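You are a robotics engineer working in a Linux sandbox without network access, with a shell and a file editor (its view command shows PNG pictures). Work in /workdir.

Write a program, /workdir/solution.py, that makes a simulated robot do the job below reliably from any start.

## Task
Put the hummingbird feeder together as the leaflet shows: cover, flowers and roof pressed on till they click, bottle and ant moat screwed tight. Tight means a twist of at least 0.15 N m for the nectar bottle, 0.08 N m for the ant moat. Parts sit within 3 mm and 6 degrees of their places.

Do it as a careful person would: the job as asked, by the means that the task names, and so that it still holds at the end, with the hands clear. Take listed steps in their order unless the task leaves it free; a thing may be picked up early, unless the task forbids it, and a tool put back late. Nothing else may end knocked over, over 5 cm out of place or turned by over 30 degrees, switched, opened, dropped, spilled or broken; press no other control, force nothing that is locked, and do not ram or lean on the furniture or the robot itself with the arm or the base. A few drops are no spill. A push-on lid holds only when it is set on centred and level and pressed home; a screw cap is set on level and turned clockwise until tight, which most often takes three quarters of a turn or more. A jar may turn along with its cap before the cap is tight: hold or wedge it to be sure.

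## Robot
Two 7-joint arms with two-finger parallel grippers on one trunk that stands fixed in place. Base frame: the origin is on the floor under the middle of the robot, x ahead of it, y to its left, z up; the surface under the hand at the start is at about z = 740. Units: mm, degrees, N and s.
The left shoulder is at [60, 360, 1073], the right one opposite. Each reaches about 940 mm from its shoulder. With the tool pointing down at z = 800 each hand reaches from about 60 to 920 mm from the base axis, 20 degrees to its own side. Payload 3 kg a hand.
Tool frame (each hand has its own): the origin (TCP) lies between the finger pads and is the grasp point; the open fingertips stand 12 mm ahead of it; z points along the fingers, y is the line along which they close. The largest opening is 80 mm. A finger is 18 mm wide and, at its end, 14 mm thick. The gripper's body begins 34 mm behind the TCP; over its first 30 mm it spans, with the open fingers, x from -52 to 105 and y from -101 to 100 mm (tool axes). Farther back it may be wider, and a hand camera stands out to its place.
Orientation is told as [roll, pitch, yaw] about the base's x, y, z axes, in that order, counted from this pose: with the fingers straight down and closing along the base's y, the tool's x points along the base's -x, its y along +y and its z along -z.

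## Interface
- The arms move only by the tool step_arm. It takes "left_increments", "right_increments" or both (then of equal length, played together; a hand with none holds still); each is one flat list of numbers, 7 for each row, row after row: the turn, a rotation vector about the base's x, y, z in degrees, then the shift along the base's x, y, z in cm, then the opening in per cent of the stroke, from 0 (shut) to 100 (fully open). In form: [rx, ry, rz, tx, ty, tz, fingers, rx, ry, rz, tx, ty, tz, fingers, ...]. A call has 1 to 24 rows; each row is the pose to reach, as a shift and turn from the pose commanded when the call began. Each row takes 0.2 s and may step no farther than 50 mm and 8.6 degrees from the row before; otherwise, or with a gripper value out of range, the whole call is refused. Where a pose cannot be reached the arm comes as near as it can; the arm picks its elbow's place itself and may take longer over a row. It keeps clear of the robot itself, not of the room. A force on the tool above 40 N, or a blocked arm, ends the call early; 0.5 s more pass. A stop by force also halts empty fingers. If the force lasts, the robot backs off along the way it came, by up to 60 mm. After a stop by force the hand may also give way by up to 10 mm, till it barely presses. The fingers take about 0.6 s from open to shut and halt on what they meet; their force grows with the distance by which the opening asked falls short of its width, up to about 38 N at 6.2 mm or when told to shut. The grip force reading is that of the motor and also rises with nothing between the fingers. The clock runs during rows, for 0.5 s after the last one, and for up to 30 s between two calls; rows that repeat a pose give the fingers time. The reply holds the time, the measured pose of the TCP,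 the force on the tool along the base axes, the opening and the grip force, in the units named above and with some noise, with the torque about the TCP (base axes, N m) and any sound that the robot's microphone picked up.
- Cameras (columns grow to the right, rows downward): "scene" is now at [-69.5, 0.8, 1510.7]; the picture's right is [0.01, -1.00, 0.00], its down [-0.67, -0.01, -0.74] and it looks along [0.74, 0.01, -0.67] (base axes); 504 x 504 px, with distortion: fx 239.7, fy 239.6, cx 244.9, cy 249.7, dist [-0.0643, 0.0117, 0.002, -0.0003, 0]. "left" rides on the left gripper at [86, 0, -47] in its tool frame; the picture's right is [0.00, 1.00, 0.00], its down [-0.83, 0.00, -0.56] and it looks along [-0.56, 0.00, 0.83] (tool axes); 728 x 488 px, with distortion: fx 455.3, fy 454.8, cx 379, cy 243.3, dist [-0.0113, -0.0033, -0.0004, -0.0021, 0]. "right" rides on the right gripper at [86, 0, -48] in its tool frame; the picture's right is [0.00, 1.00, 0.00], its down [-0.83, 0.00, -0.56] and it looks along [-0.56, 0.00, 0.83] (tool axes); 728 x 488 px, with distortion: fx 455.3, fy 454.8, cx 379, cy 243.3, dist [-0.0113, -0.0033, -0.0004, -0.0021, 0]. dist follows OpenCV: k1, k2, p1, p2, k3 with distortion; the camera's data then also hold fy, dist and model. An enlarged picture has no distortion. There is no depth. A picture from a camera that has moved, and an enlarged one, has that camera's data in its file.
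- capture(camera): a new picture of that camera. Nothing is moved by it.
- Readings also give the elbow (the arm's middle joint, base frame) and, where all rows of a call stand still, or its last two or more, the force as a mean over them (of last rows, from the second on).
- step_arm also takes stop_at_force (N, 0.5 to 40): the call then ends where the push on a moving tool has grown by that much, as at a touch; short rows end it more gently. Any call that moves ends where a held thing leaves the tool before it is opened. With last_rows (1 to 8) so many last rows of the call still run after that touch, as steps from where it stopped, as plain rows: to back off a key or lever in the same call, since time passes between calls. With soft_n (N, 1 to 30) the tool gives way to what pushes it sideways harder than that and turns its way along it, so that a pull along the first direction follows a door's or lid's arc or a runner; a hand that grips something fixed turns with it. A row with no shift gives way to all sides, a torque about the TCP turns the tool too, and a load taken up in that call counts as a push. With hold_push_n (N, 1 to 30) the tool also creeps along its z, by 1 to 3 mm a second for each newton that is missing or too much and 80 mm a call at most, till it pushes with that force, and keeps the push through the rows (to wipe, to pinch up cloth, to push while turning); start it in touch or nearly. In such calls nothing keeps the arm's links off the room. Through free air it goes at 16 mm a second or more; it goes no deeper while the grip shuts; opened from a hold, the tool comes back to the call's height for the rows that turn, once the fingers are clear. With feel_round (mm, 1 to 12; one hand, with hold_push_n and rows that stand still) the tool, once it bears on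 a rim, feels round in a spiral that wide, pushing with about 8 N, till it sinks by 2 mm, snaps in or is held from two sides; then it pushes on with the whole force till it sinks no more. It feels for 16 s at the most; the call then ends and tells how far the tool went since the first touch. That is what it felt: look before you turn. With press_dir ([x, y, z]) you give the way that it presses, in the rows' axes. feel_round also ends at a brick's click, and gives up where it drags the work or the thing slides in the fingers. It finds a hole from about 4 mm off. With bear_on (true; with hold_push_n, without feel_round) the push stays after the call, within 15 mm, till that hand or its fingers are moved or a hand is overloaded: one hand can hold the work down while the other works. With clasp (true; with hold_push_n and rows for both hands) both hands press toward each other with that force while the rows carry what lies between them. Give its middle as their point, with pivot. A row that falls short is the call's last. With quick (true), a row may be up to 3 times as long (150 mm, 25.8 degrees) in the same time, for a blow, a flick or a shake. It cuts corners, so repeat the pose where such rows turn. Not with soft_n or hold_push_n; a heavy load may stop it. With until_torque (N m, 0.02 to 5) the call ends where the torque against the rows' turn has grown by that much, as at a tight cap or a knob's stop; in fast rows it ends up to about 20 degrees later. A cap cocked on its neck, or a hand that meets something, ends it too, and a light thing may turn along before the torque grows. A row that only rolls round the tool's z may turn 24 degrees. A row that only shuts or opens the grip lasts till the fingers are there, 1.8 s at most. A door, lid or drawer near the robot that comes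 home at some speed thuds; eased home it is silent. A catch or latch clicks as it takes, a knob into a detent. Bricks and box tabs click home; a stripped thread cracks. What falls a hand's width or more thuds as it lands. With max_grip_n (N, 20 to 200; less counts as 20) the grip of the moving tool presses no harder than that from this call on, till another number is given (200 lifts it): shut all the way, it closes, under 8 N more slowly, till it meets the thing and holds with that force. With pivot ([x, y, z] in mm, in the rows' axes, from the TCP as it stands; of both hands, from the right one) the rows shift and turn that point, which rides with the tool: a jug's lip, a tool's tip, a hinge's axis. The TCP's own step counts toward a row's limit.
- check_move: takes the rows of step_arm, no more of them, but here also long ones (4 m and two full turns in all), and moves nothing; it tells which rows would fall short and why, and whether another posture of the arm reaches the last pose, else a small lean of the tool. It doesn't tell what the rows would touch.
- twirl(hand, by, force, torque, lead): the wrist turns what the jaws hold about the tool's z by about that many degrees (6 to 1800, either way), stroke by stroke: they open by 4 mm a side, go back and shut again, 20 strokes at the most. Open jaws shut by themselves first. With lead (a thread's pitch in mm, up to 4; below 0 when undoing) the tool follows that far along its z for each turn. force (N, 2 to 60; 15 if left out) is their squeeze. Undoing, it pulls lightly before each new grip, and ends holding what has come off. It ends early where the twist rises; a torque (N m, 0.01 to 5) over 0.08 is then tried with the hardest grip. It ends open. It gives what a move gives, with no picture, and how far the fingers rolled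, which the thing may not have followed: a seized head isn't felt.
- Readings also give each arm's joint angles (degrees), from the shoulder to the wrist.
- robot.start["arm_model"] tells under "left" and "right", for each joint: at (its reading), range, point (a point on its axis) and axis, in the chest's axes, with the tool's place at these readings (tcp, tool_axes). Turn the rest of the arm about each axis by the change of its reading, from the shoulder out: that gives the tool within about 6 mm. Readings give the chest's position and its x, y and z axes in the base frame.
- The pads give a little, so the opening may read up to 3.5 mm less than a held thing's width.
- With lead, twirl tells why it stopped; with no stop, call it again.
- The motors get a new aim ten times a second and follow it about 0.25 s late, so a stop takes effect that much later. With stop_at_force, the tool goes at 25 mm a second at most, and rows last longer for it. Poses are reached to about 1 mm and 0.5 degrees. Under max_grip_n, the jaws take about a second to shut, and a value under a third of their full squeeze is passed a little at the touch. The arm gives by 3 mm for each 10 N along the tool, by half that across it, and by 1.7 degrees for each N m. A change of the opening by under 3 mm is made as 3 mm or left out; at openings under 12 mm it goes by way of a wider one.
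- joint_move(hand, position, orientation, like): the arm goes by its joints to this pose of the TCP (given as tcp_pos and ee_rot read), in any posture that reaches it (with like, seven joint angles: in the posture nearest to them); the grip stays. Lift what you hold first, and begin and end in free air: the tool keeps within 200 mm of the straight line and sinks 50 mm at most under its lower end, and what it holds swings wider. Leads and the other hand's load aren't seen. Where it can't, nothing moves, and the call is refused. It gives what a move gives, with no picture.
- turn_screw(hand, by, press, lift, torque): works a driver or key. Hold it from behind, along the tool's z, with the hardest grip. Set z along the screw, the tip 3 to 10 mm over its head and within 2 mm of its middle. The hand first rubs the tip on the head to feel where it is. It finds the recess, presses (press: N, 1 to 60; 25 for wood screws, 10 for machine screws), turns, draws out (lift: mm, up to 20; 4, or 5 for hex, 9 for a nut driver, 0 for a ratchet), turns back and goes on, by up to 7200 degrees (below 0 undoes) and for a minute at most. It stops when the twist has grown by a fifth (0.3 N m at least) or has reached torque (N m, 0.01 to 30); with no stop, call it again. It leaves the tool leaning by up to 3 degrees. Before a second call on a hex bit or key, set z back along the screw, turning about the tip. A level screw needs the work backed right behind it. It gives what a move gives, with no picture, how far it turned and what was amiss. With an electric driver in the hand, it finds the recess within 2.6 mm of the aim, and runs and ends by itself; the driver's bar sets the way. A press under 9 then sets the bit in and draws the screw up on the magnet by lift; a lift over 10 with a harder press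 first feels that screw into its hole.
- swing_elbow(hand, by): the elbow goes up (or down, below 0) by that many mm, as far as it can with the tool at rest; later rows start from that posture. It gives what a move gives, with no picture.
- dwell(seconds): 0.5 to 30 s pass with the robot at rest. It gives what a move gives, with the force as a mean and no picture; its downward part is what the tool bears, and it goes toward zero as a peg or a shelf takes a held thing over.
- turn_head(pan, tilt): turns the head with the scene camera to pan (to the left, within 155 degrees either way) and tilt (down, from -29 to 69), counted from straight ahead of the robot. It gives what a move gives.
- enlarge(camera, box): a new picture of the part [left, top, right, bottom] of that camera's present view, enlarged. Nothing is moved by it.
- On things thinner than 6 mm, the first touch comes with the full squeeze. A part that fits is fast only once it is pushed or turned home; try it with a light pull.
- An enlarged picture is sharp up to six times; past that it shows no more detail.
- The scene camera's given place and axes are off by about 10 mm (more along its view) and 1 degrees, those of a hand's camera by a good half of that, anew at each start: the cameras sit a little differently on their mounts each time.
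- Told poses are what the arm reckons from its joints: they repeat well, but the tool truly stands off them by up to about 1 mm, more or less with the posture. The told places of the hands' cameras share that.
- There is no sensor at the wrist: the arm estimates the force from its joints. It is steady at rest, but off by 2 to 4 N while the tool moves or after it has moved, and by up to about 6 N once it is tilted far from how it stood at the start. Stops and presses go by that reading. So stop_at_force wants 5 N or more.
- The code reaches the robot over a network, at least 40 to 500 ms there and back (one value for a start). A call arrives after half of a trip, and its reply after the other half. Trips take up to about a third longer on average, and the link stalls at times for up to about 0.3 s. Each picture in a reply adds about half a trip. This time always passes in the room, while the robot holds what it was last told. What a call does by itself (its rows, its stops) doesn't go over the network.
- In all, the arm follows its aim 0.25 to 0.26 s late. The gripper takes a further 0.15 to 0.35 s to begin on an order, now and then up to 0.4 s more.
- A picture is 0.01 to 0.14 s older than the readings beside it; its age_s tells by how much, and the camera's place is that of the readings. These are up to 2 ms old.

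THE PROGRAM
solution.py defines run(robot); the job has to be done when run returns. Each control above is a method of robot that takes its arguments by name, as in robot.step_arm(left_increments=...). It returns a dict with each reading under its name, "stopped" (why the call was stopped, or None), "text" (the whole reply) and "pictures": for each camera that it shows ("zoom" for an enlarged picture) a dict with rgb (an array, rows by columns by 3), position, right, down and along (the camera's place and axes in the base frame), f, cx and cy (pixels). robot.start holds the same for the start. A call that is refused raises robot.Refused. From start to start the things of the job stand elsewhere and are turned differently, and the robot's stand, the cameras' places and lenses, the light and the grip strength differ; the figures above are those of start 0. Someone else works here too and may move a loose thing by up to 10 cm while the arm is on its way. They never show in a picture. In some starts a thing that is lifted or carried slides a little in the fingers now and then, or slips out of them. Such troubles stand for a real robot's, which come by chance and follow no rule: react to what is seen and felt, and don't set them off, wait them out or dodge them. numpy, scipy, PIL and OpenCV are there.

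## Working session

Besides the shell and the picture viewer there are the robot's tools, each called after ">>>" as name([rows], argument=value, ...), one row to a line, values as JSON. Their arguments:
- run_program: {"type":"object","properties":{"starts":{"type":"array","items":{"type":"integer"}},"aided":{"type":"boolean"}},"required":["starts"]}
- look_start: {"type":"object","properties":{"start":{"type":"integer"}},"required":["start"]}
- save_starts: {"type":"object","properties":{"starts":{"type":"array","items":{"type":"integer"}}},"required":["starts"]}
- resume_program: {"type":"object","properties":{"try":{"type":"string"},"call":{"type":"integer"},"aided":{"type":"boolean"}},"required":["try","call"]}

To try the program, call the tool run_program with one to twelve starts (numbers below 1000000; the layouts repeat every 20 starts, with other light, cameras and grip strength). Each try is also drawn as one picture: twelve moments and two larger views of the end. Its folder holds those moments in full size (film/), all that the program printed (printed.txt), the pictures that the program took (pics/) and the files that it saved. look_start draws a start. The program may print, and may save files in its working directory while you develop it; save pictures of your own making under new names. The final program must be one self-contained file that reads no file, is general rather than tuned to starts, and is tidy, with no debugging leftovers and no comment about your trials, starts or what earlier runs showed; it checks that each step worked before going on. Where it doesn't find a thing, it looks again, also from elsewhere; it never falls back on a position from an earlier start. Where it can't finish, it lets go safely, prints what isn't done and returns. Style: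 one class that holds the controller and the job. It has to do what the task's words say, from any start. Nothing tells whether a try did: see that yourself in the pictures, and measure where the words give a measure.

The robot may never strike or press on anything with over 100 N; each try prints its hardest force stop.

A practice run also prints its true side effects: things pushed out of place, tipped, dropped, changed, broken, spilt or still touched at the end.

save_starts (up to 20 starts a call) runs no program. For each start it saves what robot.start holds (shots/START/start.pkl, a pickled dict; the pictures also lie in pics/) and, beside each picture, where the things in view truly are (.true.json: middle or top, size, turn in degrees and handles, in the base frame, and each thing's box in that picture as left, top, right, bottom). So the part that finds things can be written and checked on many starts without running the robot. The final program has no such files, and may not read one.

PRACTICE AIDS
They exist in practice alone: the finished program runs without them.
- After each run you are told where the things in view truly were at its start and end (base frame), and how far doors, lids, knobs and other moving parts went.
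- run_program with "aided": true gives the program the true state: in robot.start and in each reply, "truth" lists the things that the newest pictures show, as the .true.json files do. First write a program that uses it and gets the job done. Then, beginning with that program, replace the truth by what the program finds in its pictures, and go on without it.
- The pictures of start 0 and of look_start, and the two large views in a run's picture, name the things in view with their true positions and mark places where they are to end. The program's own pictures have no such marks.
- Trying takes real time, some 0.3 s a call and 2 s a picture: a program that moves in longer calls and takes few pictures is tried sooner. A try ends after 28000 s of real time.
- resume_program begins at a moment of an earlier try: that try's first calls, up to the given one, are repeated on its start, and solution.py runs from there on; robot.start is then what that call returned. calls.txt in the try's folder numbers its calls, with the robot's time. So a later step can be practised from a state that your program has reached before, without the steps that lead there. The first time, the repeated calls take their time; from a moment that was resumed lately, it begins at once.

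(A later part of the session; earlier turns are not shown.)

```bash
cd /workdir; grep -n "=====" runs/025_start0/log.txt | tail -5; awk '/=====.*bottle/{f=1} f' runs/025_start0/log.txt | grep -v "ARM.*{} .*\[\]$" | cut -c1-200 | sed 's/  */ /g' | head -130
```

```text
236: 411.4 c197  ===== lay_in washer
258: 443.5 c215  ===== g bottle
320: 612.2 c283  ===== press_on roof
384: 709.5 c341  ===== g moat
444: 864.4 c406  ===== withdraw
 443.5 c215 ===== g bottle
 443.5 c215 plan right bottle [ 765.2 -174.6 743.4] T0.0 y0 m0.61 ERR [-6.8 0.4 -0.6] trueT0 y-96 cost9.5 open74 slant0 pitch0 gz113.0 tw-6
 452.1 c218 LOOK 53 right [ 764.9 -174.2 966.3] tw-5 sl0 j7 -24.7 cpu151
 452.1 c218 observe True bottle [ 771.2 -175.7 744.9] T0.0 y-0 m0.73 ERR [-0.8 -0.7 0.9] trueT0 y-96
 452.1 c218 observe True leaflet [928.6 113.4 740. ] T0.0 y9 m0.82
 452.1 c218 observe True flower tray [ 715.9 -134.2 740.4] T0.0 y-6 m0.76
 452.1 c218 plan right bottle [ 771.2 -175.7 744.9] T0.0 y-0 m0.73 ERR [-0.8 -0.7 0.9] trueT0 y-96 cost6.5 open74 slant0 pitch0 gz113.0 tw-6
 454.9 c220 LOOK 54 right [ 771.3 -176.5 892.9] tw-5 sl0 j7 -24.0 cpu152
 454.9 c220 observe True bottle [ 771.2 -176.2 744.6] T0.0 y-0 m0.70 ERR [-0.8 -1.2 0.6] trueT0 y-96
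 454.9 c220 plan right bottle [ 771.2 -176. 744.7] T0.0 y-1 m0.70 ERR [-0.8 -1. 0.7] trueT0 y-96 cost6.6 open74 slant0 pitch0 gz113.0 tw-6
 459.5 c222 ARM right {'stop_at_force': 7} [771.1, -175.9, 858.1] [0.0, 0.0, 53.7] F [1.0, 0.6, 0.4] M [0.05, 0.13, -0.05] w 74.1 []
 462.9 c224 INHAND bottle true [-2.2 0. 50.2] believed [-0.1 0. 49.3] tilt 0 slant0 z887
 469.4 c227 LOOK 55 right [455.3 122.1 962.2] tw130 sl0 j7 -143.5 cpu153
 469.4 c227 held True m0.52 bottle [455.4 121.3 850.2] T0.5 y171 m0.70 ERR [1.4 0.8 2.2] trueT0 y76 change [0.2 0.4 1.3] [ 0.3 -0.1 -0.4]
 469.4 c227 feeder True cover [455. 122. 768.] T0.0 y4 m0.87 ERR [ 1. -0. -0.] trueT0 y-50 merit 0.71
 476.1 c230 ARM right {'stop_at_force': 7} [455.6, 122.2, 910.6] [0.2, -0.1, -133.7] F [0.9, 1.7, -0.2] M [-0.04, 0.02, 0.01] w 55.3 ['stopped in row 10 (right hand): touch']
 477.7 c231 ARM right {'stop_at_force': 7} [454.9, 122.2, 910.4] [0.1, 0.1, -133.6] F [1.1, 0.8, 0.3] M [-0.17, 0.03, 0.06] w 55.3 ['stopped in row 5 (right hand): touch']
 477.7 c231 delivered bottle [454.9 121.8 798.4] T0.2 y172 m0.70 ERR [0.9 1.1 2.4] trueT0 y77 over seat [-0.1 -0.2 11.4]
 482.6 c232 ARM right {'hold_push_n': 10} [455.0, 121.7, 908.9] [0.1, 0.3, 83.6] F [-0.6, -0.6, 7.2] M [0.13, 0.32, 0.04] w 55.3 []
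 485.8 c233 ARM right {'hold_push_n': 10} [456.5, 122.1, 908.0] [0.1, 0.4, -25.5] F [3.0, 1.1, 7.9] M [-0.06, -0.07, -0.05] w 55.3 []
 497.6 c239 LOOK 56 right [455.4 122.3 971.3] tw126 sl0 j7 -144.2 cpu154
 497.6 c239 feeder True cover [456.6 120.5 768. ] T0.0 y5 m0.87 ERR [ 0.6 0.5 -0. ] trueT0 y-49 merit 0.68
 497.6 c239 feeder True cover [456.6 120.5 768. ] T0.0 y5 m0.87 ERR [ 0.6 0.5 -0. ] trueT0 y-49 merit 0.69
 497.6 c239 measure True [0.5 0.4 8. ] bottle [457.1 120.9 795. ] T0.2 y5 m0.52 ERR [1.1 1.2 1. ] trueT0 y-174
 504.3 c241 ARM right {'stop_at_force': 7} [457.4, 120.6, 907.7] [-0.3, 0.2, -138.3] F [0.2, -0.7, 1.3] M [0.13, 0.07, 0.09] w 74.3 []
 511.1 c243 ARM right {'hold_push_n': 28} [457.3, 122.2, 906.2] [-0.1, 0.0, 79.0] F [-3.1, -6.6, 29.8] M [-0.15, 0.48, 0.03] w 55.2 []
 514.4 c244 ARM right {'hold_push_n': 28} [457.6, 124.5, 904.9] [0.0, -0.7, -30.1] F [-0.3, 1.5, 23.8] M [-0.45, 0.3, 0.09] w 55.2 ['heard: pop']
 526.9 c250 LOOK 57 right [456.7 121.2 968.2] tw126 sl0 j7 -150.0 cpu157
 526.9 c250 feeder True cover [458.2 123.4 768. ] T0.0 y4 m0.87 ERR [ 0.2 0.4 -1. ] trueT0 y-50 merit 0.61
 526.9 c250 feeder True cover [458.2 123.4 768. ] T0.0 y4 m0.87 ERR [ 0.2 0.4 -1. ] trueT0 y-50 merit 0.67
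 526.9 c250 measure True [0.4 0.3 6.5] bottle [458.6 123.7 793.5] T0.2 y4 m0.52 ERR [0.7 0.9 0.5] trueT0 y-66
 533.7 c252 ARM right {'stop_at_force': 7} [459.4, 123.5, 906.7] [0.0, 0.3, -138.6] F [0.4, 0.3, 2.5] M [0.01, 0.0, 0.15] w 74.2 []
 540.2 c254 ARM right {'hold_push_n': 28} [459.8, 124.6, 904.1] [0.0, 0.1, 78.7] F [-5.9, -5.0, 27.6] M [-0.05, 0.14, -0.02] w 55.9 []
 543.4 c255 ARM right {'hold_push_n': 28} [459.5, 125.3, 903.2] [-0.1, -0.5, -30.6] F [-2.0, -0.6, 26.7] M [-0.33, 0.2, 0.11] w 55.9 []
 555.5 c261 LOOK 58 right [458.7 123.9 966.3] tw126 sl1 j7 -155.1 cpu159
 555.5 c261 feeder True cover [459.7 123.8 768. ] T0.0 y5 m0.87 ERR [ 0.7 -0.2 -0. ] trueT0 y-49 merit 0.66
 555.5 c261 feeder True cover [459.7 123.8 768. ] T0.0 y5 m0.87 ERR [ 0.7 -0.2 -0. ] trueT0 y-49 merit 0.69
 555.5 c261 measure True [0.4 0.4 3.6] bottle [460.2 124.2 790.6] T0.1 y5 m0.51 ERR [1.2 0.4 0.6] trueT0 y42
 562.0 c263 ARM right {'stop_at_force': 7} [460.4, 124.4, 903.1] [-0.2, 0.0, -138.6] F [-0.5, 0.6, 1.1] M [0.05, -0.03, 0.08] w 73.8 []
 568.6 c265 ARM right {'hold_push_n': 28} [460.6, 125.7, 901.6] [-0.1, 0.0, 78.8] F [-5.7, -6.0, 25.5] M [0.06, 0.14, -0.06] w 56.0 ['heard: snap']
 571.8 c266 ARM right {'hold_push_n': 28} [460.8, 127.7, 900.3] [0.1, -0.5, -30.2] F [-4.0, -1.5, 27.2] M [-0.41, 0.13, 0.12] w 56.0 []
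 583.7 c272 LOOK 59 right [460.9 123.6 963.6] tw126 sl0 j7 -159.1 cpu162
 583.7 c272 feeder True cover [460.9 125.6 768. ] T0.0 y5 m0.87 ERR [0.9 0.6 0. ] trueT0 y-49 merit 0.66
 583.7 c272 feeder True cover [460.8 125.6 768. ] T0.0 y5 m0.87 ERR [0.8 0.6 0. ] trueT0 y-49 merit 0.69
 583.7 c272 measure True [0.3 0.2 1.4] bottle [461.2 125.8 788.4] T0.2 y5 m0.51 ERR [1.2 1. 0.4] trueT0 y150
 590.3 c274 ARM right {'stop_at_force': 7} [461.1, 125.8, 901.4] [0.2, 0.2, -138.9] F [1.7, -0.3, 1.4] M [0.1, 0.19, 0.03] w 74.1 []
 596.9 c276 ARM right {'hold_push_n': 28} [462.5, 127.7, 899.5] [-0.1, -0.3, 78.7] F [-2.7, -5.2, 26.3] M [0.05, 0.25, 0.06] w 55.9 []
 600.1 c277 ARM right {'hold_push_n': 28} [464.6, 128.0, 897.3] [0.4, -0.6, -30.0] F [2.1, -0.1, 27.7] M [-0.56, 0.15, 0.42] w 55.9 []
 612.2 c283 LOOK 60 right [461.5 125.2 961.1] tw126 sl0 j7 -161.9 cpu164
 612.2 c283 feeder True cover [463.9 125.7 768.1] T0.0 y37 m0.87 ERR [-0.1 -0.3 0.1] trueT0 y-89 merit 0.71
 612.2 c283 feeder True cover [463.9 125.7 768.1] T0.0 y37 m0.87 ERR [-0.1 -0.3 0.1] trueT0 y-89 merit 0.76
 612.2 c283 measure True [0.7 0.7 0.5] bottle [464.6 126.5 787.6] T0.0 y37 m0.54 ERR [0.5 0.5 0.6] trueT0 y-101
 612.2 c283 ===== press_on roof
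 612.2 c283 plan left roof [784.5 388.5 746. ] T0.0 y-0 m0.82 ERR [ 0.5 -0.5 0. ] trueT0 y-78 cost11.5 open44 slant0 pitch0 gz33.5 tw7
 625.7 c287 LOOK 61 left [784.6 388. 889.1] tw7 sl0 j7 -44.3 cpu167
 625.7 c287 observe True roof [784.5 389.7 746.4] T0.0 y-0 m0.81 ERR [0.5 0.7 0.4] trueT0 y-78
 625.7 c287 observe True perch tray [711.6 476.7 740.2] T0.0 y11 m0.58
 625.7 c287 plan left roof [784.5 389.7 746.4] T0.0 y-0 m0.81 ERR [0.5 0.7 0.4] trueT0 y-78 cost8.5 open44 slant0 pitch0 gz33.5 tw7
 627.9 c289 LOOK 62 left [784.8 389.5 815.1] tw6 sl0 j7 -45.8 cpu168
 627.9 c289 observe True roof [784.5 389.7 746.4] T0.0 y-0 m0.83 ERR [0.5 0.7 0.4] trueT0 y-78
 627.9 c289 plan left roof [784.5 389.7 746.4] T0.0 y-0 m0.83 ERR [0.5 0.7 0.4] trueT0 y-78 cost8.5 open44 slant0 pitch0 gz33.5 tw7
 632.2 c291 ARM left {'stop_at_force': 7} [784.3, 389.7, 779.7] [-0.1, -0.1, -36.1] F [-1.4, 0.6, 1.1] M [0.01, -0.19, 0.06] w 44.0 []
 635.1 c293 INHAND roof true [-0. -0.9 10.2] believed [-0.1 0. 10.3] tilt 0 slant0 z810
 638.3 c295 LOOK 63 left [463.9 126.6 993.9] tw-2 sl0 j7 -47.0 cpu168
 638.3 c295 held True m0.87 roof [464.1 126.7 960.5] T0.3 y-41 m0.83 ERR [ 1. -0.4 0.5] trueT0 y-119 change [ 0. 0.1 -0.1] [-0.1 -0.1 0.1]
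 638.3 c295 feeder False bottle [464.6 126.5 787.6] T0.0 y37 m0.70 ERR [0.6 0.4 0.6] trueT0 y-101 merit 0.47
 640.5 c297 LOOK 64 left [ 448.9 193. 1111.2] tw-9 sl0 j7 -51.6 cpu168
 640.5 c297 feeder True bottle [463.5 125.9 787.6] T0.0 y37 m0.70 ERR [-0.4 -0.1 0.6] trueT0 y-101 merit 0.58
 642.7 c299 LOOK 65 left [463.6 125.4 994.4] tw-2 sl0 j7 -46.8 cpu169
 642.7 c299 held True m0.90 roof [463.7 125.4 961. ] T0.1 y-41 m0.83 ERR [ 0.7 -0.6 0. ] trueT0 y-119 change [0. 0. 0.] [-0.1 -0. 0.1]
 642.7 c299 feeder False bottle [463.5 125.9 787.6] T0.0 y37 m0.70 ERR [-0.4 -0.1 0.6] trueT0 y-101 merit 0.46
 644.9 c301 LOOK 66 left [ 448.8 192.9 1111.3] tw-9 sl0 j7 -52.1 cpu169
 644.9 c301 feeder True bottle [463.6 126. 787.6] T0.0 y37 m0.70 ERR [-0.4 0. 0.6] trueT0 y-101 merit 0.58
 647.1 c303 LOOK 67 left [463.7 125.9 993.6] tw-2 sl0 j7 -47.0 cpu169
 647.1 c303 held True m0.88 roof [463.8 125.9 960.2] T0.2 y-41 m0.83 ERR [ 0.8 -0.1 0.2] trueT0 y-119 change [ 0. 0. -0.] [-0.1 -0. -0. ]
 647.1 c303 feeder False bottle [463.6 126. 787.6] T0.0 y37 m0.70 ERR [-0.4 0. 0.6] trueT0 y-101 merit 0.46
 649.3 c305 LOOK 68 left [ 448. 192.7 1112. ] tw-9 sl0 j7 -52.2 cpu169
 649.3 c305 feeder True bottle [463.5 125.9 787.6] T0.0 y37 m0.70 ERR [-0.5 -0.1 0.6] trueT0 y-101 merit 0.58
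 651.5 c307 LOOK 69 left [462.9 125.7 993.4] tw-2 sl0 j7 -46.7 cpu170
 651.5 c307 held True m0.88 roof [463.2 125.8 960. ] T0.3 y-41 m0.83 ERR [ 0.1 -0.2 0. ] trueT0 y-119 change [0. 0. 0.] [-0. -0. 0.1]
 651.5 c307 feeder False bottle [463.5 125.9 787.6] T0.0 y37 m0.70 ERR [-0.5 -0.1 0.6] trueT0 y-101 merit 0.46
 653.8 c309 LOOK 70 left [ 447.7 191.9 1111.6] tw-9 sl0 j7 -51.4 cpu170
 653.8 c309 feeder True bottle [463.2 126.2 787.6] T0.0 y37 m0.70 ERR [-0.8 0.2 0.6] trueT0 y-101 merit 0.58
 653.8 c309 site [ 430. -110. 740.]
 661.6 c311 ARM left {'stop_at_force': 7} [430.3, -110.4, 773.8] [0.0, 0.0, -96.7] F [-0.9, 1.6, 4.5] M [0.1, -0.1, 0.19] w 24.8 []
 664.6 c313 FORGET roof [ 430.5 -110.4 740.4] T0.2 y-61 m0.83 ERR [ 0.5 -0.4 0.4] trueT0 y-139
 664.6 c313 RAISE hover RuntimeError('the roof needs another grip')
 675.2 c318 LOOK 71 right [ 402. -160.5 980.1] tw-15 sl0 j7 -40.5 cpu172
 675.2 c318 new roof [ 429.4 -110.2 740.6] T0.3 y-0 m0.88 ERR [-0.6 -0.3 0.6] trueT0 y-139
 675.2 c318 plan right roof [ 429.4 -110.2 740.6] T0.3 y-0 m0.88 ERR [-0.6 -0.3 0.6] trueT0 y-139 cost4.0 open44 slant0 pitch0 gz33.5 tw-7
 678.6 c320 LOOK 72 right [ 429.6 -110.6 883.8] tw-7 sl0 j7 -36.3 cpu173
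 678.6 c320 observe True roof [ 429.6 -110.8 740.3] T0.0 y-0 m0.92 ERR [-0.4 -0.8 0.3] trueT0 y-139
 678.6 c320 plan right roof [ 429.6 -110.8 740.3] T0.0 y-0 m0.92 ERR [-0.4 -0.8 0.3] trueT0 y-139 cost3.8 open44 slant0 pitch0 gz33.5 tw-7
 680.8 c322 LOOK 73 right [ 429.9 -110.7 808.7] tw-7 sl0 j7 -22.4 cpu174
 680.8 c322 observe True roof [ 429.7 -111.5 740.1] T0.0 y-0 m0.90 ERR [-0.3 -1.5 0.1] trueT0 y-139
 680.8 c322 plan right roof [ 429.6 -111.1 740.2] T0.0 y1 m0.90 ERR [-0.4 -1.1 0.2] trueT0 y-139 cost3.8 open44 slant0 pitch0 gz33.5 tw-6
 685.3 c324 ARM right {'stop_at_force': 7} [429.6, -110.9, 774.0] [-0.2, 0.1, 72.4] F [0.9, -0.4, 0.0] M [0.08, 0.15, 0.04] w 44.0 []
 688.1 c326 INHAND roof true [-0.9 -0. 11.1] believed [ 0.2 0. 10.9] tilt 0 slant0 z804
 691.2 c328 LOOK 74 right [462.5 126.7 994.7] tw1 sl0 j7 -34.9 cpu175
 691.2 c328 held True m0.88 roof [462.5 126.6 960.6] T0.3 y25 m0.90 ERR [ 0.6 -1.5 -0.4] trueT0 y-114 change [ 0.1 0.1 -0.2] [ 0.3 -0.1 -0. ]
 691.2 c328 feeder False bottle [463.2 126.2 787.6] T0.0 y37 m0.70 ERR [-0.8 0.2 0.6] trueT0 y-101 merit 0.49
 693.4 c330 LOOK 75 right [ 471.4 57.8 1111.3] tw6 sl0 j7 -47.7 cpu175
 693.4 c330 feeder True bottle [463.4 124.7 787.6] T0.0 y37 m0.70 ERR [-0.6 -1.3 0.6] trueT0 y-101 merit 0.52
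 695.4 c332 LOOK 76 right [463.5 125.5 994.7] tw2 sl1 j7 -35.2 cpu175
 695.4 c332 held True m0.87 roof [463.7 125.3 960.6] T0.3 y25 m0.90 ERR [-0.3 -0.8 -0.4] trueT0 y-114 change [0.1 0.1 0. ] [ 0.2 -0.1 -0.2]
 695.4 c332 feeder True bottle [463.6 124.3 787.6] T0.0 y37 m0.70 ERR [-0.4 -1.7 0.6] trueT0 y-101 merit 0.50
 701.0 c335 ARM right {'stop_at_force': 7} [463.4, 124.6, 940.0] [-0.3, 0.3, 97.1] F [1.3, -0.5, 2.7] M [0.23, 0.13, 0.1] w 24.6 []
 701.0 c335 delivered roof [463.6 124.5 905.9] T0.3 y25 m0.90 ERR [ 0.6 -1.6 -0.1] trueT0 y-114 over seat [-0.1 0.2 0.4]
 704.0 c336 ARM right {'hold_push_n': 29} [464.7, 125.9, 937.8] [-0.6, 0.1, 97.0] F [-3.2, -6.9, 30.4] M [0.13, 0.1, 0.01] w 24.9 ['heard: snap, pop']
 709.5 c341 LOOK 77 right [ 462.5 133.6 1056.7] tw1 sl0 j7 -36.4 cpu175
 709.5 c341 feeder True roof [462.7 123.9 905.6] T0.3 y25 m0.90 ERR [-0.3 -1.2 0.6] trueT0 y-113 merit 0.82
 709.5 c341 measure True [-0.2 0.4 -0.8] roof [462.6 124. 904.8] T0.4 y37 m0.86 ERR [-0.3 -1.1 -0.2] trueT0 y-113
 709.5 c341 ===== g moat
 709.5 c341 plan right moat [ 705.1 -238.7 744. ] T0.0 y-0 m0.80 ERR [ 0.1 -0.7 0. ] trueT0 y-96 cost6.4 open66 slant0 pitch0 gz36.0 tw34
 713.5 c343 LOOK 78 right [ 705.2 -239.3 889.5] tw34 sl0 j7 -67.4 cpu176
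 713.5 c343 observe True moat [ 705.1 -238.7 743.9] T0.0 y-0 m0.83 ERR [ 0.1 -0.7 -0.1] trueT0 y-96
 713.5 c343 observe True flower tray [ 716. -135.4 740.5] T0.0 y-6 m0.75
 713.5 c343 plan right moat [ 705.1 -238.7 743.9] T0.0 y-0 m0.83 ERR [ 0.1 -0.7 -0.1] trueT0 y-96 cost6.3 open66 slant0 pitch0 gz36.0 tw34
 716.0 c345 LOOK 79 right [ 705.4 -238.4 814.6] tw34 sl0 j7 -65.2 cpu176
 716.0 c345 observe True moat [ 705.3 -239.2 743.8] T0.0 y0 m0.81 ERR [ 0.3 -1.2 -0.2] trueT0 y-96
 716.0 c345 plan right moat [ 705.2 -239. 743.9] T0.0 y0 m0.81 ERR [ 0.2 -1. -0.1] trueT0 y-96 cost6.3 open66 slant0 pitch0 gz36.0 tw35
 720.7 c347 ARM right {'stop_at_force': 7} [705.6, -238.4, 780.7] [-0.1, -0.1, 90.3] F [0.9, 0.0, 0.0] M [0.08, 0.07, 0.09] w 65.8 []
 724.1 c349 INHAND moat true [-1.1 -0.3 5.5] believed [ 0.5 -0. 5.7] tilt 0 slant0 z812
 728.5 c351 LOOK 80 right [ 462. 123.7 1033.8] tw128 sl0 j7 -153.9 cpu177
 728.5 c351 held True m0.78 moat [462.4 123.9 997. ] T0.3 y133 m0.81 ERR [0.3 1. 0. ] trueT0 y37 change [ 0. 0.2 -0.1] [ 0.2 0. -0.1]
 728.5 c351 feeder True roof [463.3 125.2 905.6] T0.0 y37 m0.90 ERR [0.3 0.2 0.6] trueT0 y-113 merit 0.83
 734.1 c354 ARM right {'stop_at_force': 7} [463.5, 125.2, 978.7] [-0.2, 0.3, -136.3] F [2.1, -0.9, 4.7] M [-0.02, 0.23, 0.07] w 48.9 []
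 734.1 c354 delivered moat [463.8 125.7 941.9] T0.2 y134 m0.81 ERR [ 0.8 0.6 -0.1] trueT0 y37 over seat [0.5 0.5 2.4]
 738.9 c355 ARM right {'hold_push_n': 10} [463.1, 125.7, 978.3] [-0.2, 0.3, 80.9] F [2.2, -4.0, 11.9] M [-0.01, 0.4, 0.08] w 48.9 []
 742.2 c356 ARM right {'hold_push_n': 10} [463.2, 125.7, 977.7] [-0.1, 0.1, -28.2] F [-0.5, -1.1, 8.2] M [0.16, 0.11, 0.04] w 48.9 []
```

```bash
cd /workdir; for s in 0 11 17 2; do echo "== $s"; awk '/=====.*bottle/{f=1} f' runs/025_start$s/log.txt | grep "hold_push\|=====\|heard\|feeder True cover" | uniq -f3 | cut -c1-170 | sed 's/  */ /g; s/ARM //; s/.hold_push_n.: //; s/feeder True cover.*ERR/        cover/; s/ merit.*//' | awk '/cover \[/{if(p) next; p=1; printf "%s\n", $0; next}{p=0; print}'; done | head -150
```

```text
== 0
 443.5 c215 ===== g bottle
 469.4 c227         cover [ 1. -0. -0.] trueT0 y-50
 482.6 c232 right {10} [455.0, 121.7, 908.9] [0.1, 0.3, 83.6] F [-0.6, -0.6, 7.2] M [0.13, 0.32, 0.04] w 55.3 []
 485.8 c233 right {10} [456.5, 122.1, 908.0] [0.1, 0.4, -25.5] F [3.0, 1.1, 7.9] M [-0.06, -0.07, -0.05] w 55.3 []
 497.6 c239         cover [ 0.6 0.5 -0. ] trueT0 y-49
 511.1 c243 right {28} [457.3, 122.2, 906.2] [-0.1, 0.0, 79.0] F [-3.1, -6.6, 29.8] M [-0.15, 0.48, 0.03] w 55.2 []
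 514.4 c244 right {28} [457.6, 124.5, 904.9] [0.0, -0.7, -30.1] F [-0.3, 1.5, 23.8] M [-0.45, 0.3, 0.09] w 55.2 ['heard: pop']
 526.9 c250         cover [ 0.2 0.4 -1. ] trueT0 y-50
 540.2 c254 right {28} [459.8, 124.6, 904.1] [0.0, 0.1, 78.7] F [-5.9, -5.0, 27.6] M [-0.05, 0.14, -0.02] w 55.9 []
 543.4 c255 right {28} [459.5, 125.3, 903.2] [-0.1, -0.5, -30.6] F [-2.0, -0.6, 26.7] M [-0.33, 0.2, 0.11] w 55.9 []
 555.5 c261         cover [ 0.7 -0.2 -0. ] trueT0 y-49
 568.6 c265 right {28} [460.6, 125.7, 901.6] [-0.1, 0.0, 78.8] F [-5.7, -6.0, 25.5] M [0.06, 0.14, -0.06] w 56.0 ['heard: snap']
 571.8 c266 right {28} [460.8, 127.7, 900.3] [0.1, -0.5, -30.2] F [-4.0, -1.5, 27.2] M [-0.41, 0.13, 0.12] w 56.0 []
 583.7 c272         cover [0.9 0.6 0. ] trueT0 y-49
 596.9 c276 right {28} [462.5, 127.7, 899.5] [-0.1, -0.3, 78.7] F [-2.7, -5.2, 26.3] M [0.05, 0.25, 0.06] w 55.9 []
 600.1 c277 right {28} [464.6, 128.0, 897.3] [0.4, -0.6, -30.0] F [2.1, -0.1, 27.7] M [-0.56, 0.15, 0.42] w 55.9 []
 612.2 c283         cover [-0.1 -0.3 0.1] trueT0 y-89
 612.2 c283 ===== press_on roof
 704.0 c336 right {29} [464.7, 125.9, 937.8] [-0.6, 0.1, 97.0] F [-3.2, -6.9, 30.4] M [0.13, 0.1, 0.01] w 24.9 ['heard: snap, pop']
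 709.5 c341 ===== g moat
 738.9 c355 right {10} [463.1, 125.7, 978.3] [-0.2, 0.3, 80.9] F [2.2, -4.0, 11.9] M [-0.01, 0.4, 0.08] w 48.9 []
 742.2 c356 right {10} [463.2, 125.7, 977.7] [-0.1, 0.1, -28.2] F [-0.5, -1.1, 8.2] M [0.16, 0.11, 0.04] w 48.9 []
 754.3 c362         cover [-0.3 -0.3 0. ] trueT0 y-88
 766.3 c366 right {12} [464.3, 126.5, 976.4] [0.0, -0.1, 78.5] F [0.6, -1.3, 11.2] M [0.02, 0.41, 0.06] w 47.9 []
 769.5 c367 right {12} [464.4, 126.8, 976.0] [0.1, 0.1, -30.9] F [-0.8, -0.9, 11.0] M [-0.03, 0.23, 0.03] w 47.9 []
 781.7 c373         cover [0.4 0.4 0. ] trueT0 y-89
 794.1 c377 right {12} [465.1, 127.0, 975.9] [0.1, -0.1, 78.6] F [-0.5, -1.4, 12.1] M [-0.26, 0.26, 0.05] w 49.1 []
 797.3 c378 right {12} [464.9, 127.8, 975.5] [0.0, -0.4, -30.9] F [-0.7, -1.5, 12.8] M [-0.06, 0.08, 0.01] w 49.1 []
 809.4 c384         cover [-0.2 0.5 0. ] trueT0 y-89
 821.5 c388 right {12} [465.4, 127.8, 975.8] [-0.1, -0.1, 78.7] F [-2.1, -2.9, 9.5] M [-0.05, -0.09, 0.08] w 48.4 []
 824.8 c389 right {12} [465.2, 129.4, 975.6] [-0.2, -0.2, -30.6] F [-1.8, -0.2, 13.0] M [-0.21, 0.29, 0.04] w 48.4 []
 836.9 c395         cover [-0.4 -0.1 0. ] trueT0 y-90
 849.1 c399 right {12} [466.8, 130.5, 974.7] [-0.2, -0.1, 78.8] F [2.1, -1.7, 10.7] M [0.08, 0.25, 0.25] w 48.9 []
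 852.3 c400 right {12} [467.4, 130.8, 974.6] [0.0, -0.1, -30.6] F [0.5, -3.0, 11.5] M [0.26, -0.15, 0.3] w 48.9 []
 864.4 c406         cover [ 0.9 0.6 -0. ] trueT0 y102
 864.4 c406 ===== withdraw
== 11
 455.7 c212 ===== g bottle
 481.1 c224         cover [0.9 0.5 0. ] trueT0 y-104
 493.4 c229 right {10} [453.5, 60.5, 908.6] [0.1, -0.3, 79.0] F [-1.0, -2.1, 7.9] M [0.4, 0.36, 0.07] w 55.0 []
 496.6 c230 right {10} [453.3, 60.7, 907.6] [0.2, -0.3, -30.1] F [1.3, 3.4, 6.0] M [-0.22, -0.12, -0.11] w 55.0 []
 508.1 c236         cover [1. 0.6 0. ] trueT0 y-103
 521.2 c240 right {28} [455.4, 61.9, 905.9] [-0.2, -0.2, 75.3] F [-4.5, -5.6, 28.9] M [-0.02, 0.26, -0.11] w 54.8 []
 524.3 c241 right {28} [455.0, 63.2, 904.8] [0.0, -0.4, -33.9] F [-3.3, -1.4, 27.4] M [-0.41, 0.01, 0.07] w 54.8 []
 536.1 c247         cover [0.7 0.3 0. ] trueT0 y-100
 549.1 c251 right {28} [455.9, 62.0, 904.2] [-0.1, -0.2, 75.3] F [-4.8, -3.9, 28.1] M [-0.28, 0.09, 0.01] w 55.6 ['heard: pop']
 552.2 c252 right {28} [456.0, 63.0, 903.2] [0.1, -0.3, -33.9] F [-1.3, -2.0, 28.0] M [-0.43, -0.08, -0.1] w 55.4 []
 564.0 c258         cover [ 1. -0.2 0. ] trueT0 y-99
 576.9 c262 right {28} [456.2, 62.8, 901.1] [-0.1, -0.3, 75.4] F [-2.1, -2.3, 29.6] M [-0.15, 0.32, -0.04] w 56.0 ['heard: snap']
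 580.1 c263 right {28} [456.2, 63.2, 900.1] [0.3, -0.4, -34.0] F [-0.7, 0.5, 26.5] M [-0.55, 0.19, -0.08] w 56.0 []
 593.3 c269         cover [1.4 0.2 0. ] trueT0 y-98
 606.0 c273 right {28} [456.4, 63.5, 899.3] [-0.2, -0.5, 75.2] F [-0.7, -2.7, 25.4] M [-0.05, 0.21, -0.09] w 56.0 []
 609.1 c274 right {28} [458.0, 63.5, 897.2] [0.4, -0.7, -33.3] F [1.3, -0.1, 29.7] M [-0.37, -0.08, 0.21] w 56.0 []
 620.9 c280         cover [ 0.7 0.2 -0. ] trueT0 y-148
 620.9 c280 ===== press_on roof
 655.5 c296 left {29} [455.9, 60.8, 936.8] [0.3, 0.2, -83.1] F [-7.4, 1.7, 27.8] M [0.06, 0.16, -0.02] w 24.6 ['heard: snap, pop']
 660.8 c301 ===== g moat
 693.6 c316 right {10} [454.3, 63.3, 979.4] [0.1, 0.3, 81.6] F [1.6, -0.8, 9.6] M [-0.01, 0.18, -0.13] w 47.8 []
 696.8 c317 right {10} [454.7, 63.5, 979.1] [0.2, 0.3, -27.5] F [0.7, 1.3, 8.2] M [-0.23, 0.26, -0.09] w 47.8 []
 708.3 c323         cover [ 0.8 -0.7 -1. ] trueT0 y-150
 720.0 c327 right {12} [454.5, 64.2, 977.6] [-0.3, -0.3, 75.4] F [-1.0, -0.4, 9.9] M [0.03, -0.15, -0.09] w 48.4 []
 723.2 c328 right {12} [454.8, 64.0, 977.3] [-0.1, -0.2, -34.0] F [1.1, 0.3, 12.9] M [-0.34, 0.11, -0.04] w 48.4 []
 735.0 c334         cover [ 0.5 0. -1. ] trueT0 y-152
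 746.7 c338 right {12} [454.7, 64.1, 976.7] [-0.3, -0.2, 75.5] F [1.6, 0.6, 12.4] M [-0.18, 0.37, -0.09] w 49.2 []
 749.8 c339 right {12} [454.9, 64.1, 976.4] [-0.2, -0.3, -33.9] F [0.2, -1.1, 12.5] M [-0.06, 0.16, -0.04] w 49.2 []
 761.8 c345         cover [-0.1 -0.1 -1. ] trueT0 y-153
 773.7 c349 right {12} [455.0, 65.0, 976.5] [-0.3, -0.1, 75.2] F [-0.3, -1.7, 13.6] M [-0.04, 0.1, -0.11] w 47.8 []
 776.8 c350 right {12} [455.7, 64.2, 976.5] [-0.2, -0.1, -33.6] F [-0.7, -0.6, 10.0] M [-0.6, 0.13, -0.07] w 47.8 []
 788.6 c356         cover [ 0.3 -0.1 -1. ] trueT0 y-155
 800.5 c360 right {12} [455.5, 65.0, 976.3] [0.1, -0.2, 75.2] F [-0.5, -0.6, 11.6] M [-0.02, 0.14, 0.03] w 49.0 []
 803.6 c361 right {12} [455.3, 64.9, 976.3] [-0.1, -0.4, -33.8] F [0.0, -1.0, 10.4] M [-0.08, 0.09, -0.04] w 49.2 []
 815.4 c367         cover [ 1.1 0.1 -1. ] trueT0 y39
 815.4 c367 ===== withdraw
== 17
 448.4 c210 ===== g bottle
 474.6 c222         cover [ 1.1 0.7 -0. ] trueT0 y-43
 487.8 c227 right {10} [435.0, 169.7, 909.1] [0.1, -0.3, 85.1] F [0.2, 1.2, 7.7] M [0.17, 0.3, -0.08] w 54.9 []
 491.2 c228 right {10} [434.7, 170.7, 908.3] [0.3, -0.3, -24.1] F [-0.1, 2.4, 6.7] M [-0.11, 0.0, -0.03] w 54.9 []
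 503.2 c234         cover [1.4 0.5 0. ] trueT0 y-38
 516.4 c238 right {28} [436.0, 170.8, 906.2] [-0.1, 0.0, 82.9] F [-6.1, -4.4, 28.7] M [-0.48, 0.11, -0.02] w 55.2 ['heard: pop']
 519.7 c239 right {28} [436.2, 173.3, 905.3] [-0.1, -0.5, -26.4] F [-4.4, 0.9, 28.3] M [-0.5, 0.12, -0.05] w 55.2 []
 531.7 c245         cover [1.3 0.4 0. ] trueT0 y-38
 545.2 c249 right {28} [438.1, 171.2, 903.8] [-0.1, -0.1, 83.0] F [-4.5, -5.3, 27.2] M [-0.33, 0.33, -0.08] w 55.7 []
 548.5 c250 right {28} [438.0, 174.6, 903.2] [0.1, -0.4, -26.1] F [-6.4, 2.2, 27.7] M [-0.5, -0.07, 0.04] w 55.7 []
 561.1 c256         cover [ 0.4 0.1 -1. ] trueT0 y-40
 574.5 c260 right {28} [440.6, 174.8, 902.0] [-0.1, 0.0, 82.6] F [-3.9, -6.1, 27.1] M [-0.27, 0.4, -0.15] w 56.0 ['heard: snap']
 577.7 c261 right {28} [440.9, 175.9, 901.2] [0.0, -0.5, -26.6] F [-5.4, -3.5, 26.8] M [-0.63, -0.05, -0.06] w 56.0 []
 590.0 c267         cover [ 1.1 -0.1 0. ] trueT0 y-39
 603.2 c271 right {28} [441.6, 177.7, 900.6] [-0.2, -0.3, 82.8] F [-4.4, -4.3, 26.3] M [-0.06, 0.31, 0.2] w 55.9 []
 606.5 c272 right {28} [444.2, 178.2, 898.6] [0.2, -0.6, -25.7] F [-0.2, -3.0, 28.6] M [-0.4, 0.02, 0.53] w 55.9 []
 619.1 c278         cover [1.1 0.2 0.1] trueT0 y-85
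 619.1 c278 ===== press_on roof
 655.4 c294 left {29} [443.9, 175.5, 937.4] [0.3, 0.1, -73.2] F [-4.2, 0.8, 26.6] M [-0.12, 0.05, -0.02] w 24.6 ['heard: snap']
 661.0 c299 ===== g moat
 696.0 c315 right {10} [441.2, 178.1, 978.6] [0.0, 0.3, 90.1] F [-2.0, -4.1, 10.7] M [-0.11, 0.11, -0.02] w 48.9 []
 699.4 c316 right {10} [441.1, 178.7, 978.5] [0.0, 0.1, -19.1] F [-2.8, 0.1, 9.0] M [-0.12, -0.08, -0.06] w 48.9 []
 711.4 c322         cover [ 1.4 -0.6 0.1] trueT0 y-85
 723.9 c326 right {12} [441.9, 178.8, 977.1] [0.0, 0.0, 83.0] F [-3.2, -3.0, 12.7] M [0.01, 0.07, 0.09] w 49.1 []
 727.1 c327 right {12} [441.6, 179.6, 976.9] [0.1, -0.3, -26.1] F [-0.9, -1.0, 11.1] M [-0.16, -0.12, -0.02] w 49.1 []
 739.3 c333         cover [2. 0.4 0.1] trueT0 y-85
 752.0 c337 right {12} [443.0, 180.3, 976.3] [-0.2, -0.1, 82.7] F [-2.7, -2.6, 12.0] M [0.12, 0.32, 0.02] w 48.3 []
 755.3 c338 right {12} [442.8, 180.3, 976.0] [0.0, -0.2, -26.3] F [-2.6, -1.7, 11.2] M [-0.07, 0.21, 0.07] w 48.3 []
 767.5 c344         cover [ 1.9 -0.1 0.1] trueT0 y-85
 780.0 c348 right {12} [443.7, 181.1, 975.1] [0.2, 0.1, 82.8] F [-1.9, -3.1, 10.9] M [-0.21, 0.32, -0.09] w 48.9 []
 783.2 c349 right {12} [443.4, 181.3, 974.8] [0.2, -0.1, -26.3] F [-2.2, -0.9, 10.9] M [-0.08, -0.2, 0.13] w 48.9 []
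 795.7 c355         cover [ 1.4 -0.2 0.1] trueT0 y-86
 807.8 c359 right {12} [444.4, 181.8, 975.9] [-0.2, -0.4, 83.0] F [0.1, -0.8, 10.8] M [0.05, 0.13, 0.08] w 49.0 []
 811.2 c360 right {12} [445.6, 181.8, 976.1] [0.2, -0.3, -26.1] F [2.0, -0.3, 10.3] M [0.17, -0.17, 0.14] w 49.0 []
 823.5 c366         cover [ 1.8 -0.5 0. ] trueT0 y107
 823.5 c366 ===== withdraw
== 2
 442.3 c208 ===== g bottle
 464.2 c219         cover [-1.2 0.1 -0. ] trueT0 y-100
 475.5 c223 left {10} [432.4, 211.3, 908.7] [0.1, -0.4, -80.9] F [-0.3, 1.1, 9.3] M [0.06, 0.09, 0.0] w 55.7 []
 478.7 c224 left {10} [433.3, 210.5, 907.7] [0.2, -0.4, 169.5] F [1.3, -2.4, 7.8] M [0.0, 0.23, -0.01] w 55.7 []
 490.6 c230         cover [-1.4 0.6 -0. ] trueT0 y-101
 503.6 c234 left {28} [431.8, 211.9, 905.9] [-0.2, -0.2, -83.6] F [-4.4, 0.6, 25.8] M [-0.01, 0.34, -0.01] w 56.0 []
 506.8 c235 left {28} [433.0, 210.7, 904.7] [0.0, 0.2, 167.0] F [-3.9, 1.6, 26.6] M [0.01, 0.44, 0.01] w 56.0 []
 518.6 c241         cover [-1.1 0.6 -0. ] trueT0 y-101
 531.8 c245 left {28} [428.9, 213.3, 903.4] [0.0, -0.2, -83.7] F [-5.8, -0.4, 29.8] M [-0.1, 0.13, 0.0] w 56.0 []
 534.9 c246 left {28} [430.2, 212.1, 902.2] [0.1, 0.2, 167.3] F [-3.6, -0.3, 24.6] M [-0.08, 0.17, 0.02] w 56.0 []
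 547.0 c252         cover [-0.9 0.8 -0. ] trueT0 y-101
 559.7 c256 left {28} [426.2, 213.5, 901.6] [-0.1, -0.3, -83.6] F [-3.0, 0.6, 27.7] M [0.07, 0.16, 0.09] w 55.7 []
 562.9 c257 left {28} [427.2, 212.4, 900.4] [0.1, 0.3, 167.1] F [-2.2, -0.5, 29.0] M [0.07, 0.22, 0.09] w 55.7 []
 574.9 c263         cover [-1. -0.1 -0. ] trueT0 y-102
 587.6 c267 left {28} [425.2, 213.6, 899.2] [-0.1, -0.3, -83.7] F [-3.0, -0.4, 28.1] M [0.16, 0.17, 0.06] w 55.0 []
 590.8 c268 left {28} [426.8, 212.6, 897.8] [0.0, 0.3, 167.8] F [0.6, 1.3, 25.8] M [0.01, -0.08, 0.26] w 55.0 []
 602.6 c274         cover [-0.5 0.3 -0. ] trueT0 y-142
 602.6 c274 ===== press_on roof
 656.3 c297 ===== withdraw
```

```bash
cd /workdir && wc -l src/*.py
```

```text
   85 src/a_geom.py
  124 src/b_shapes.py
  359 src/c_vision.py
  150 src/d_plan.py
  699 src/e_job.py
 1417 total
```

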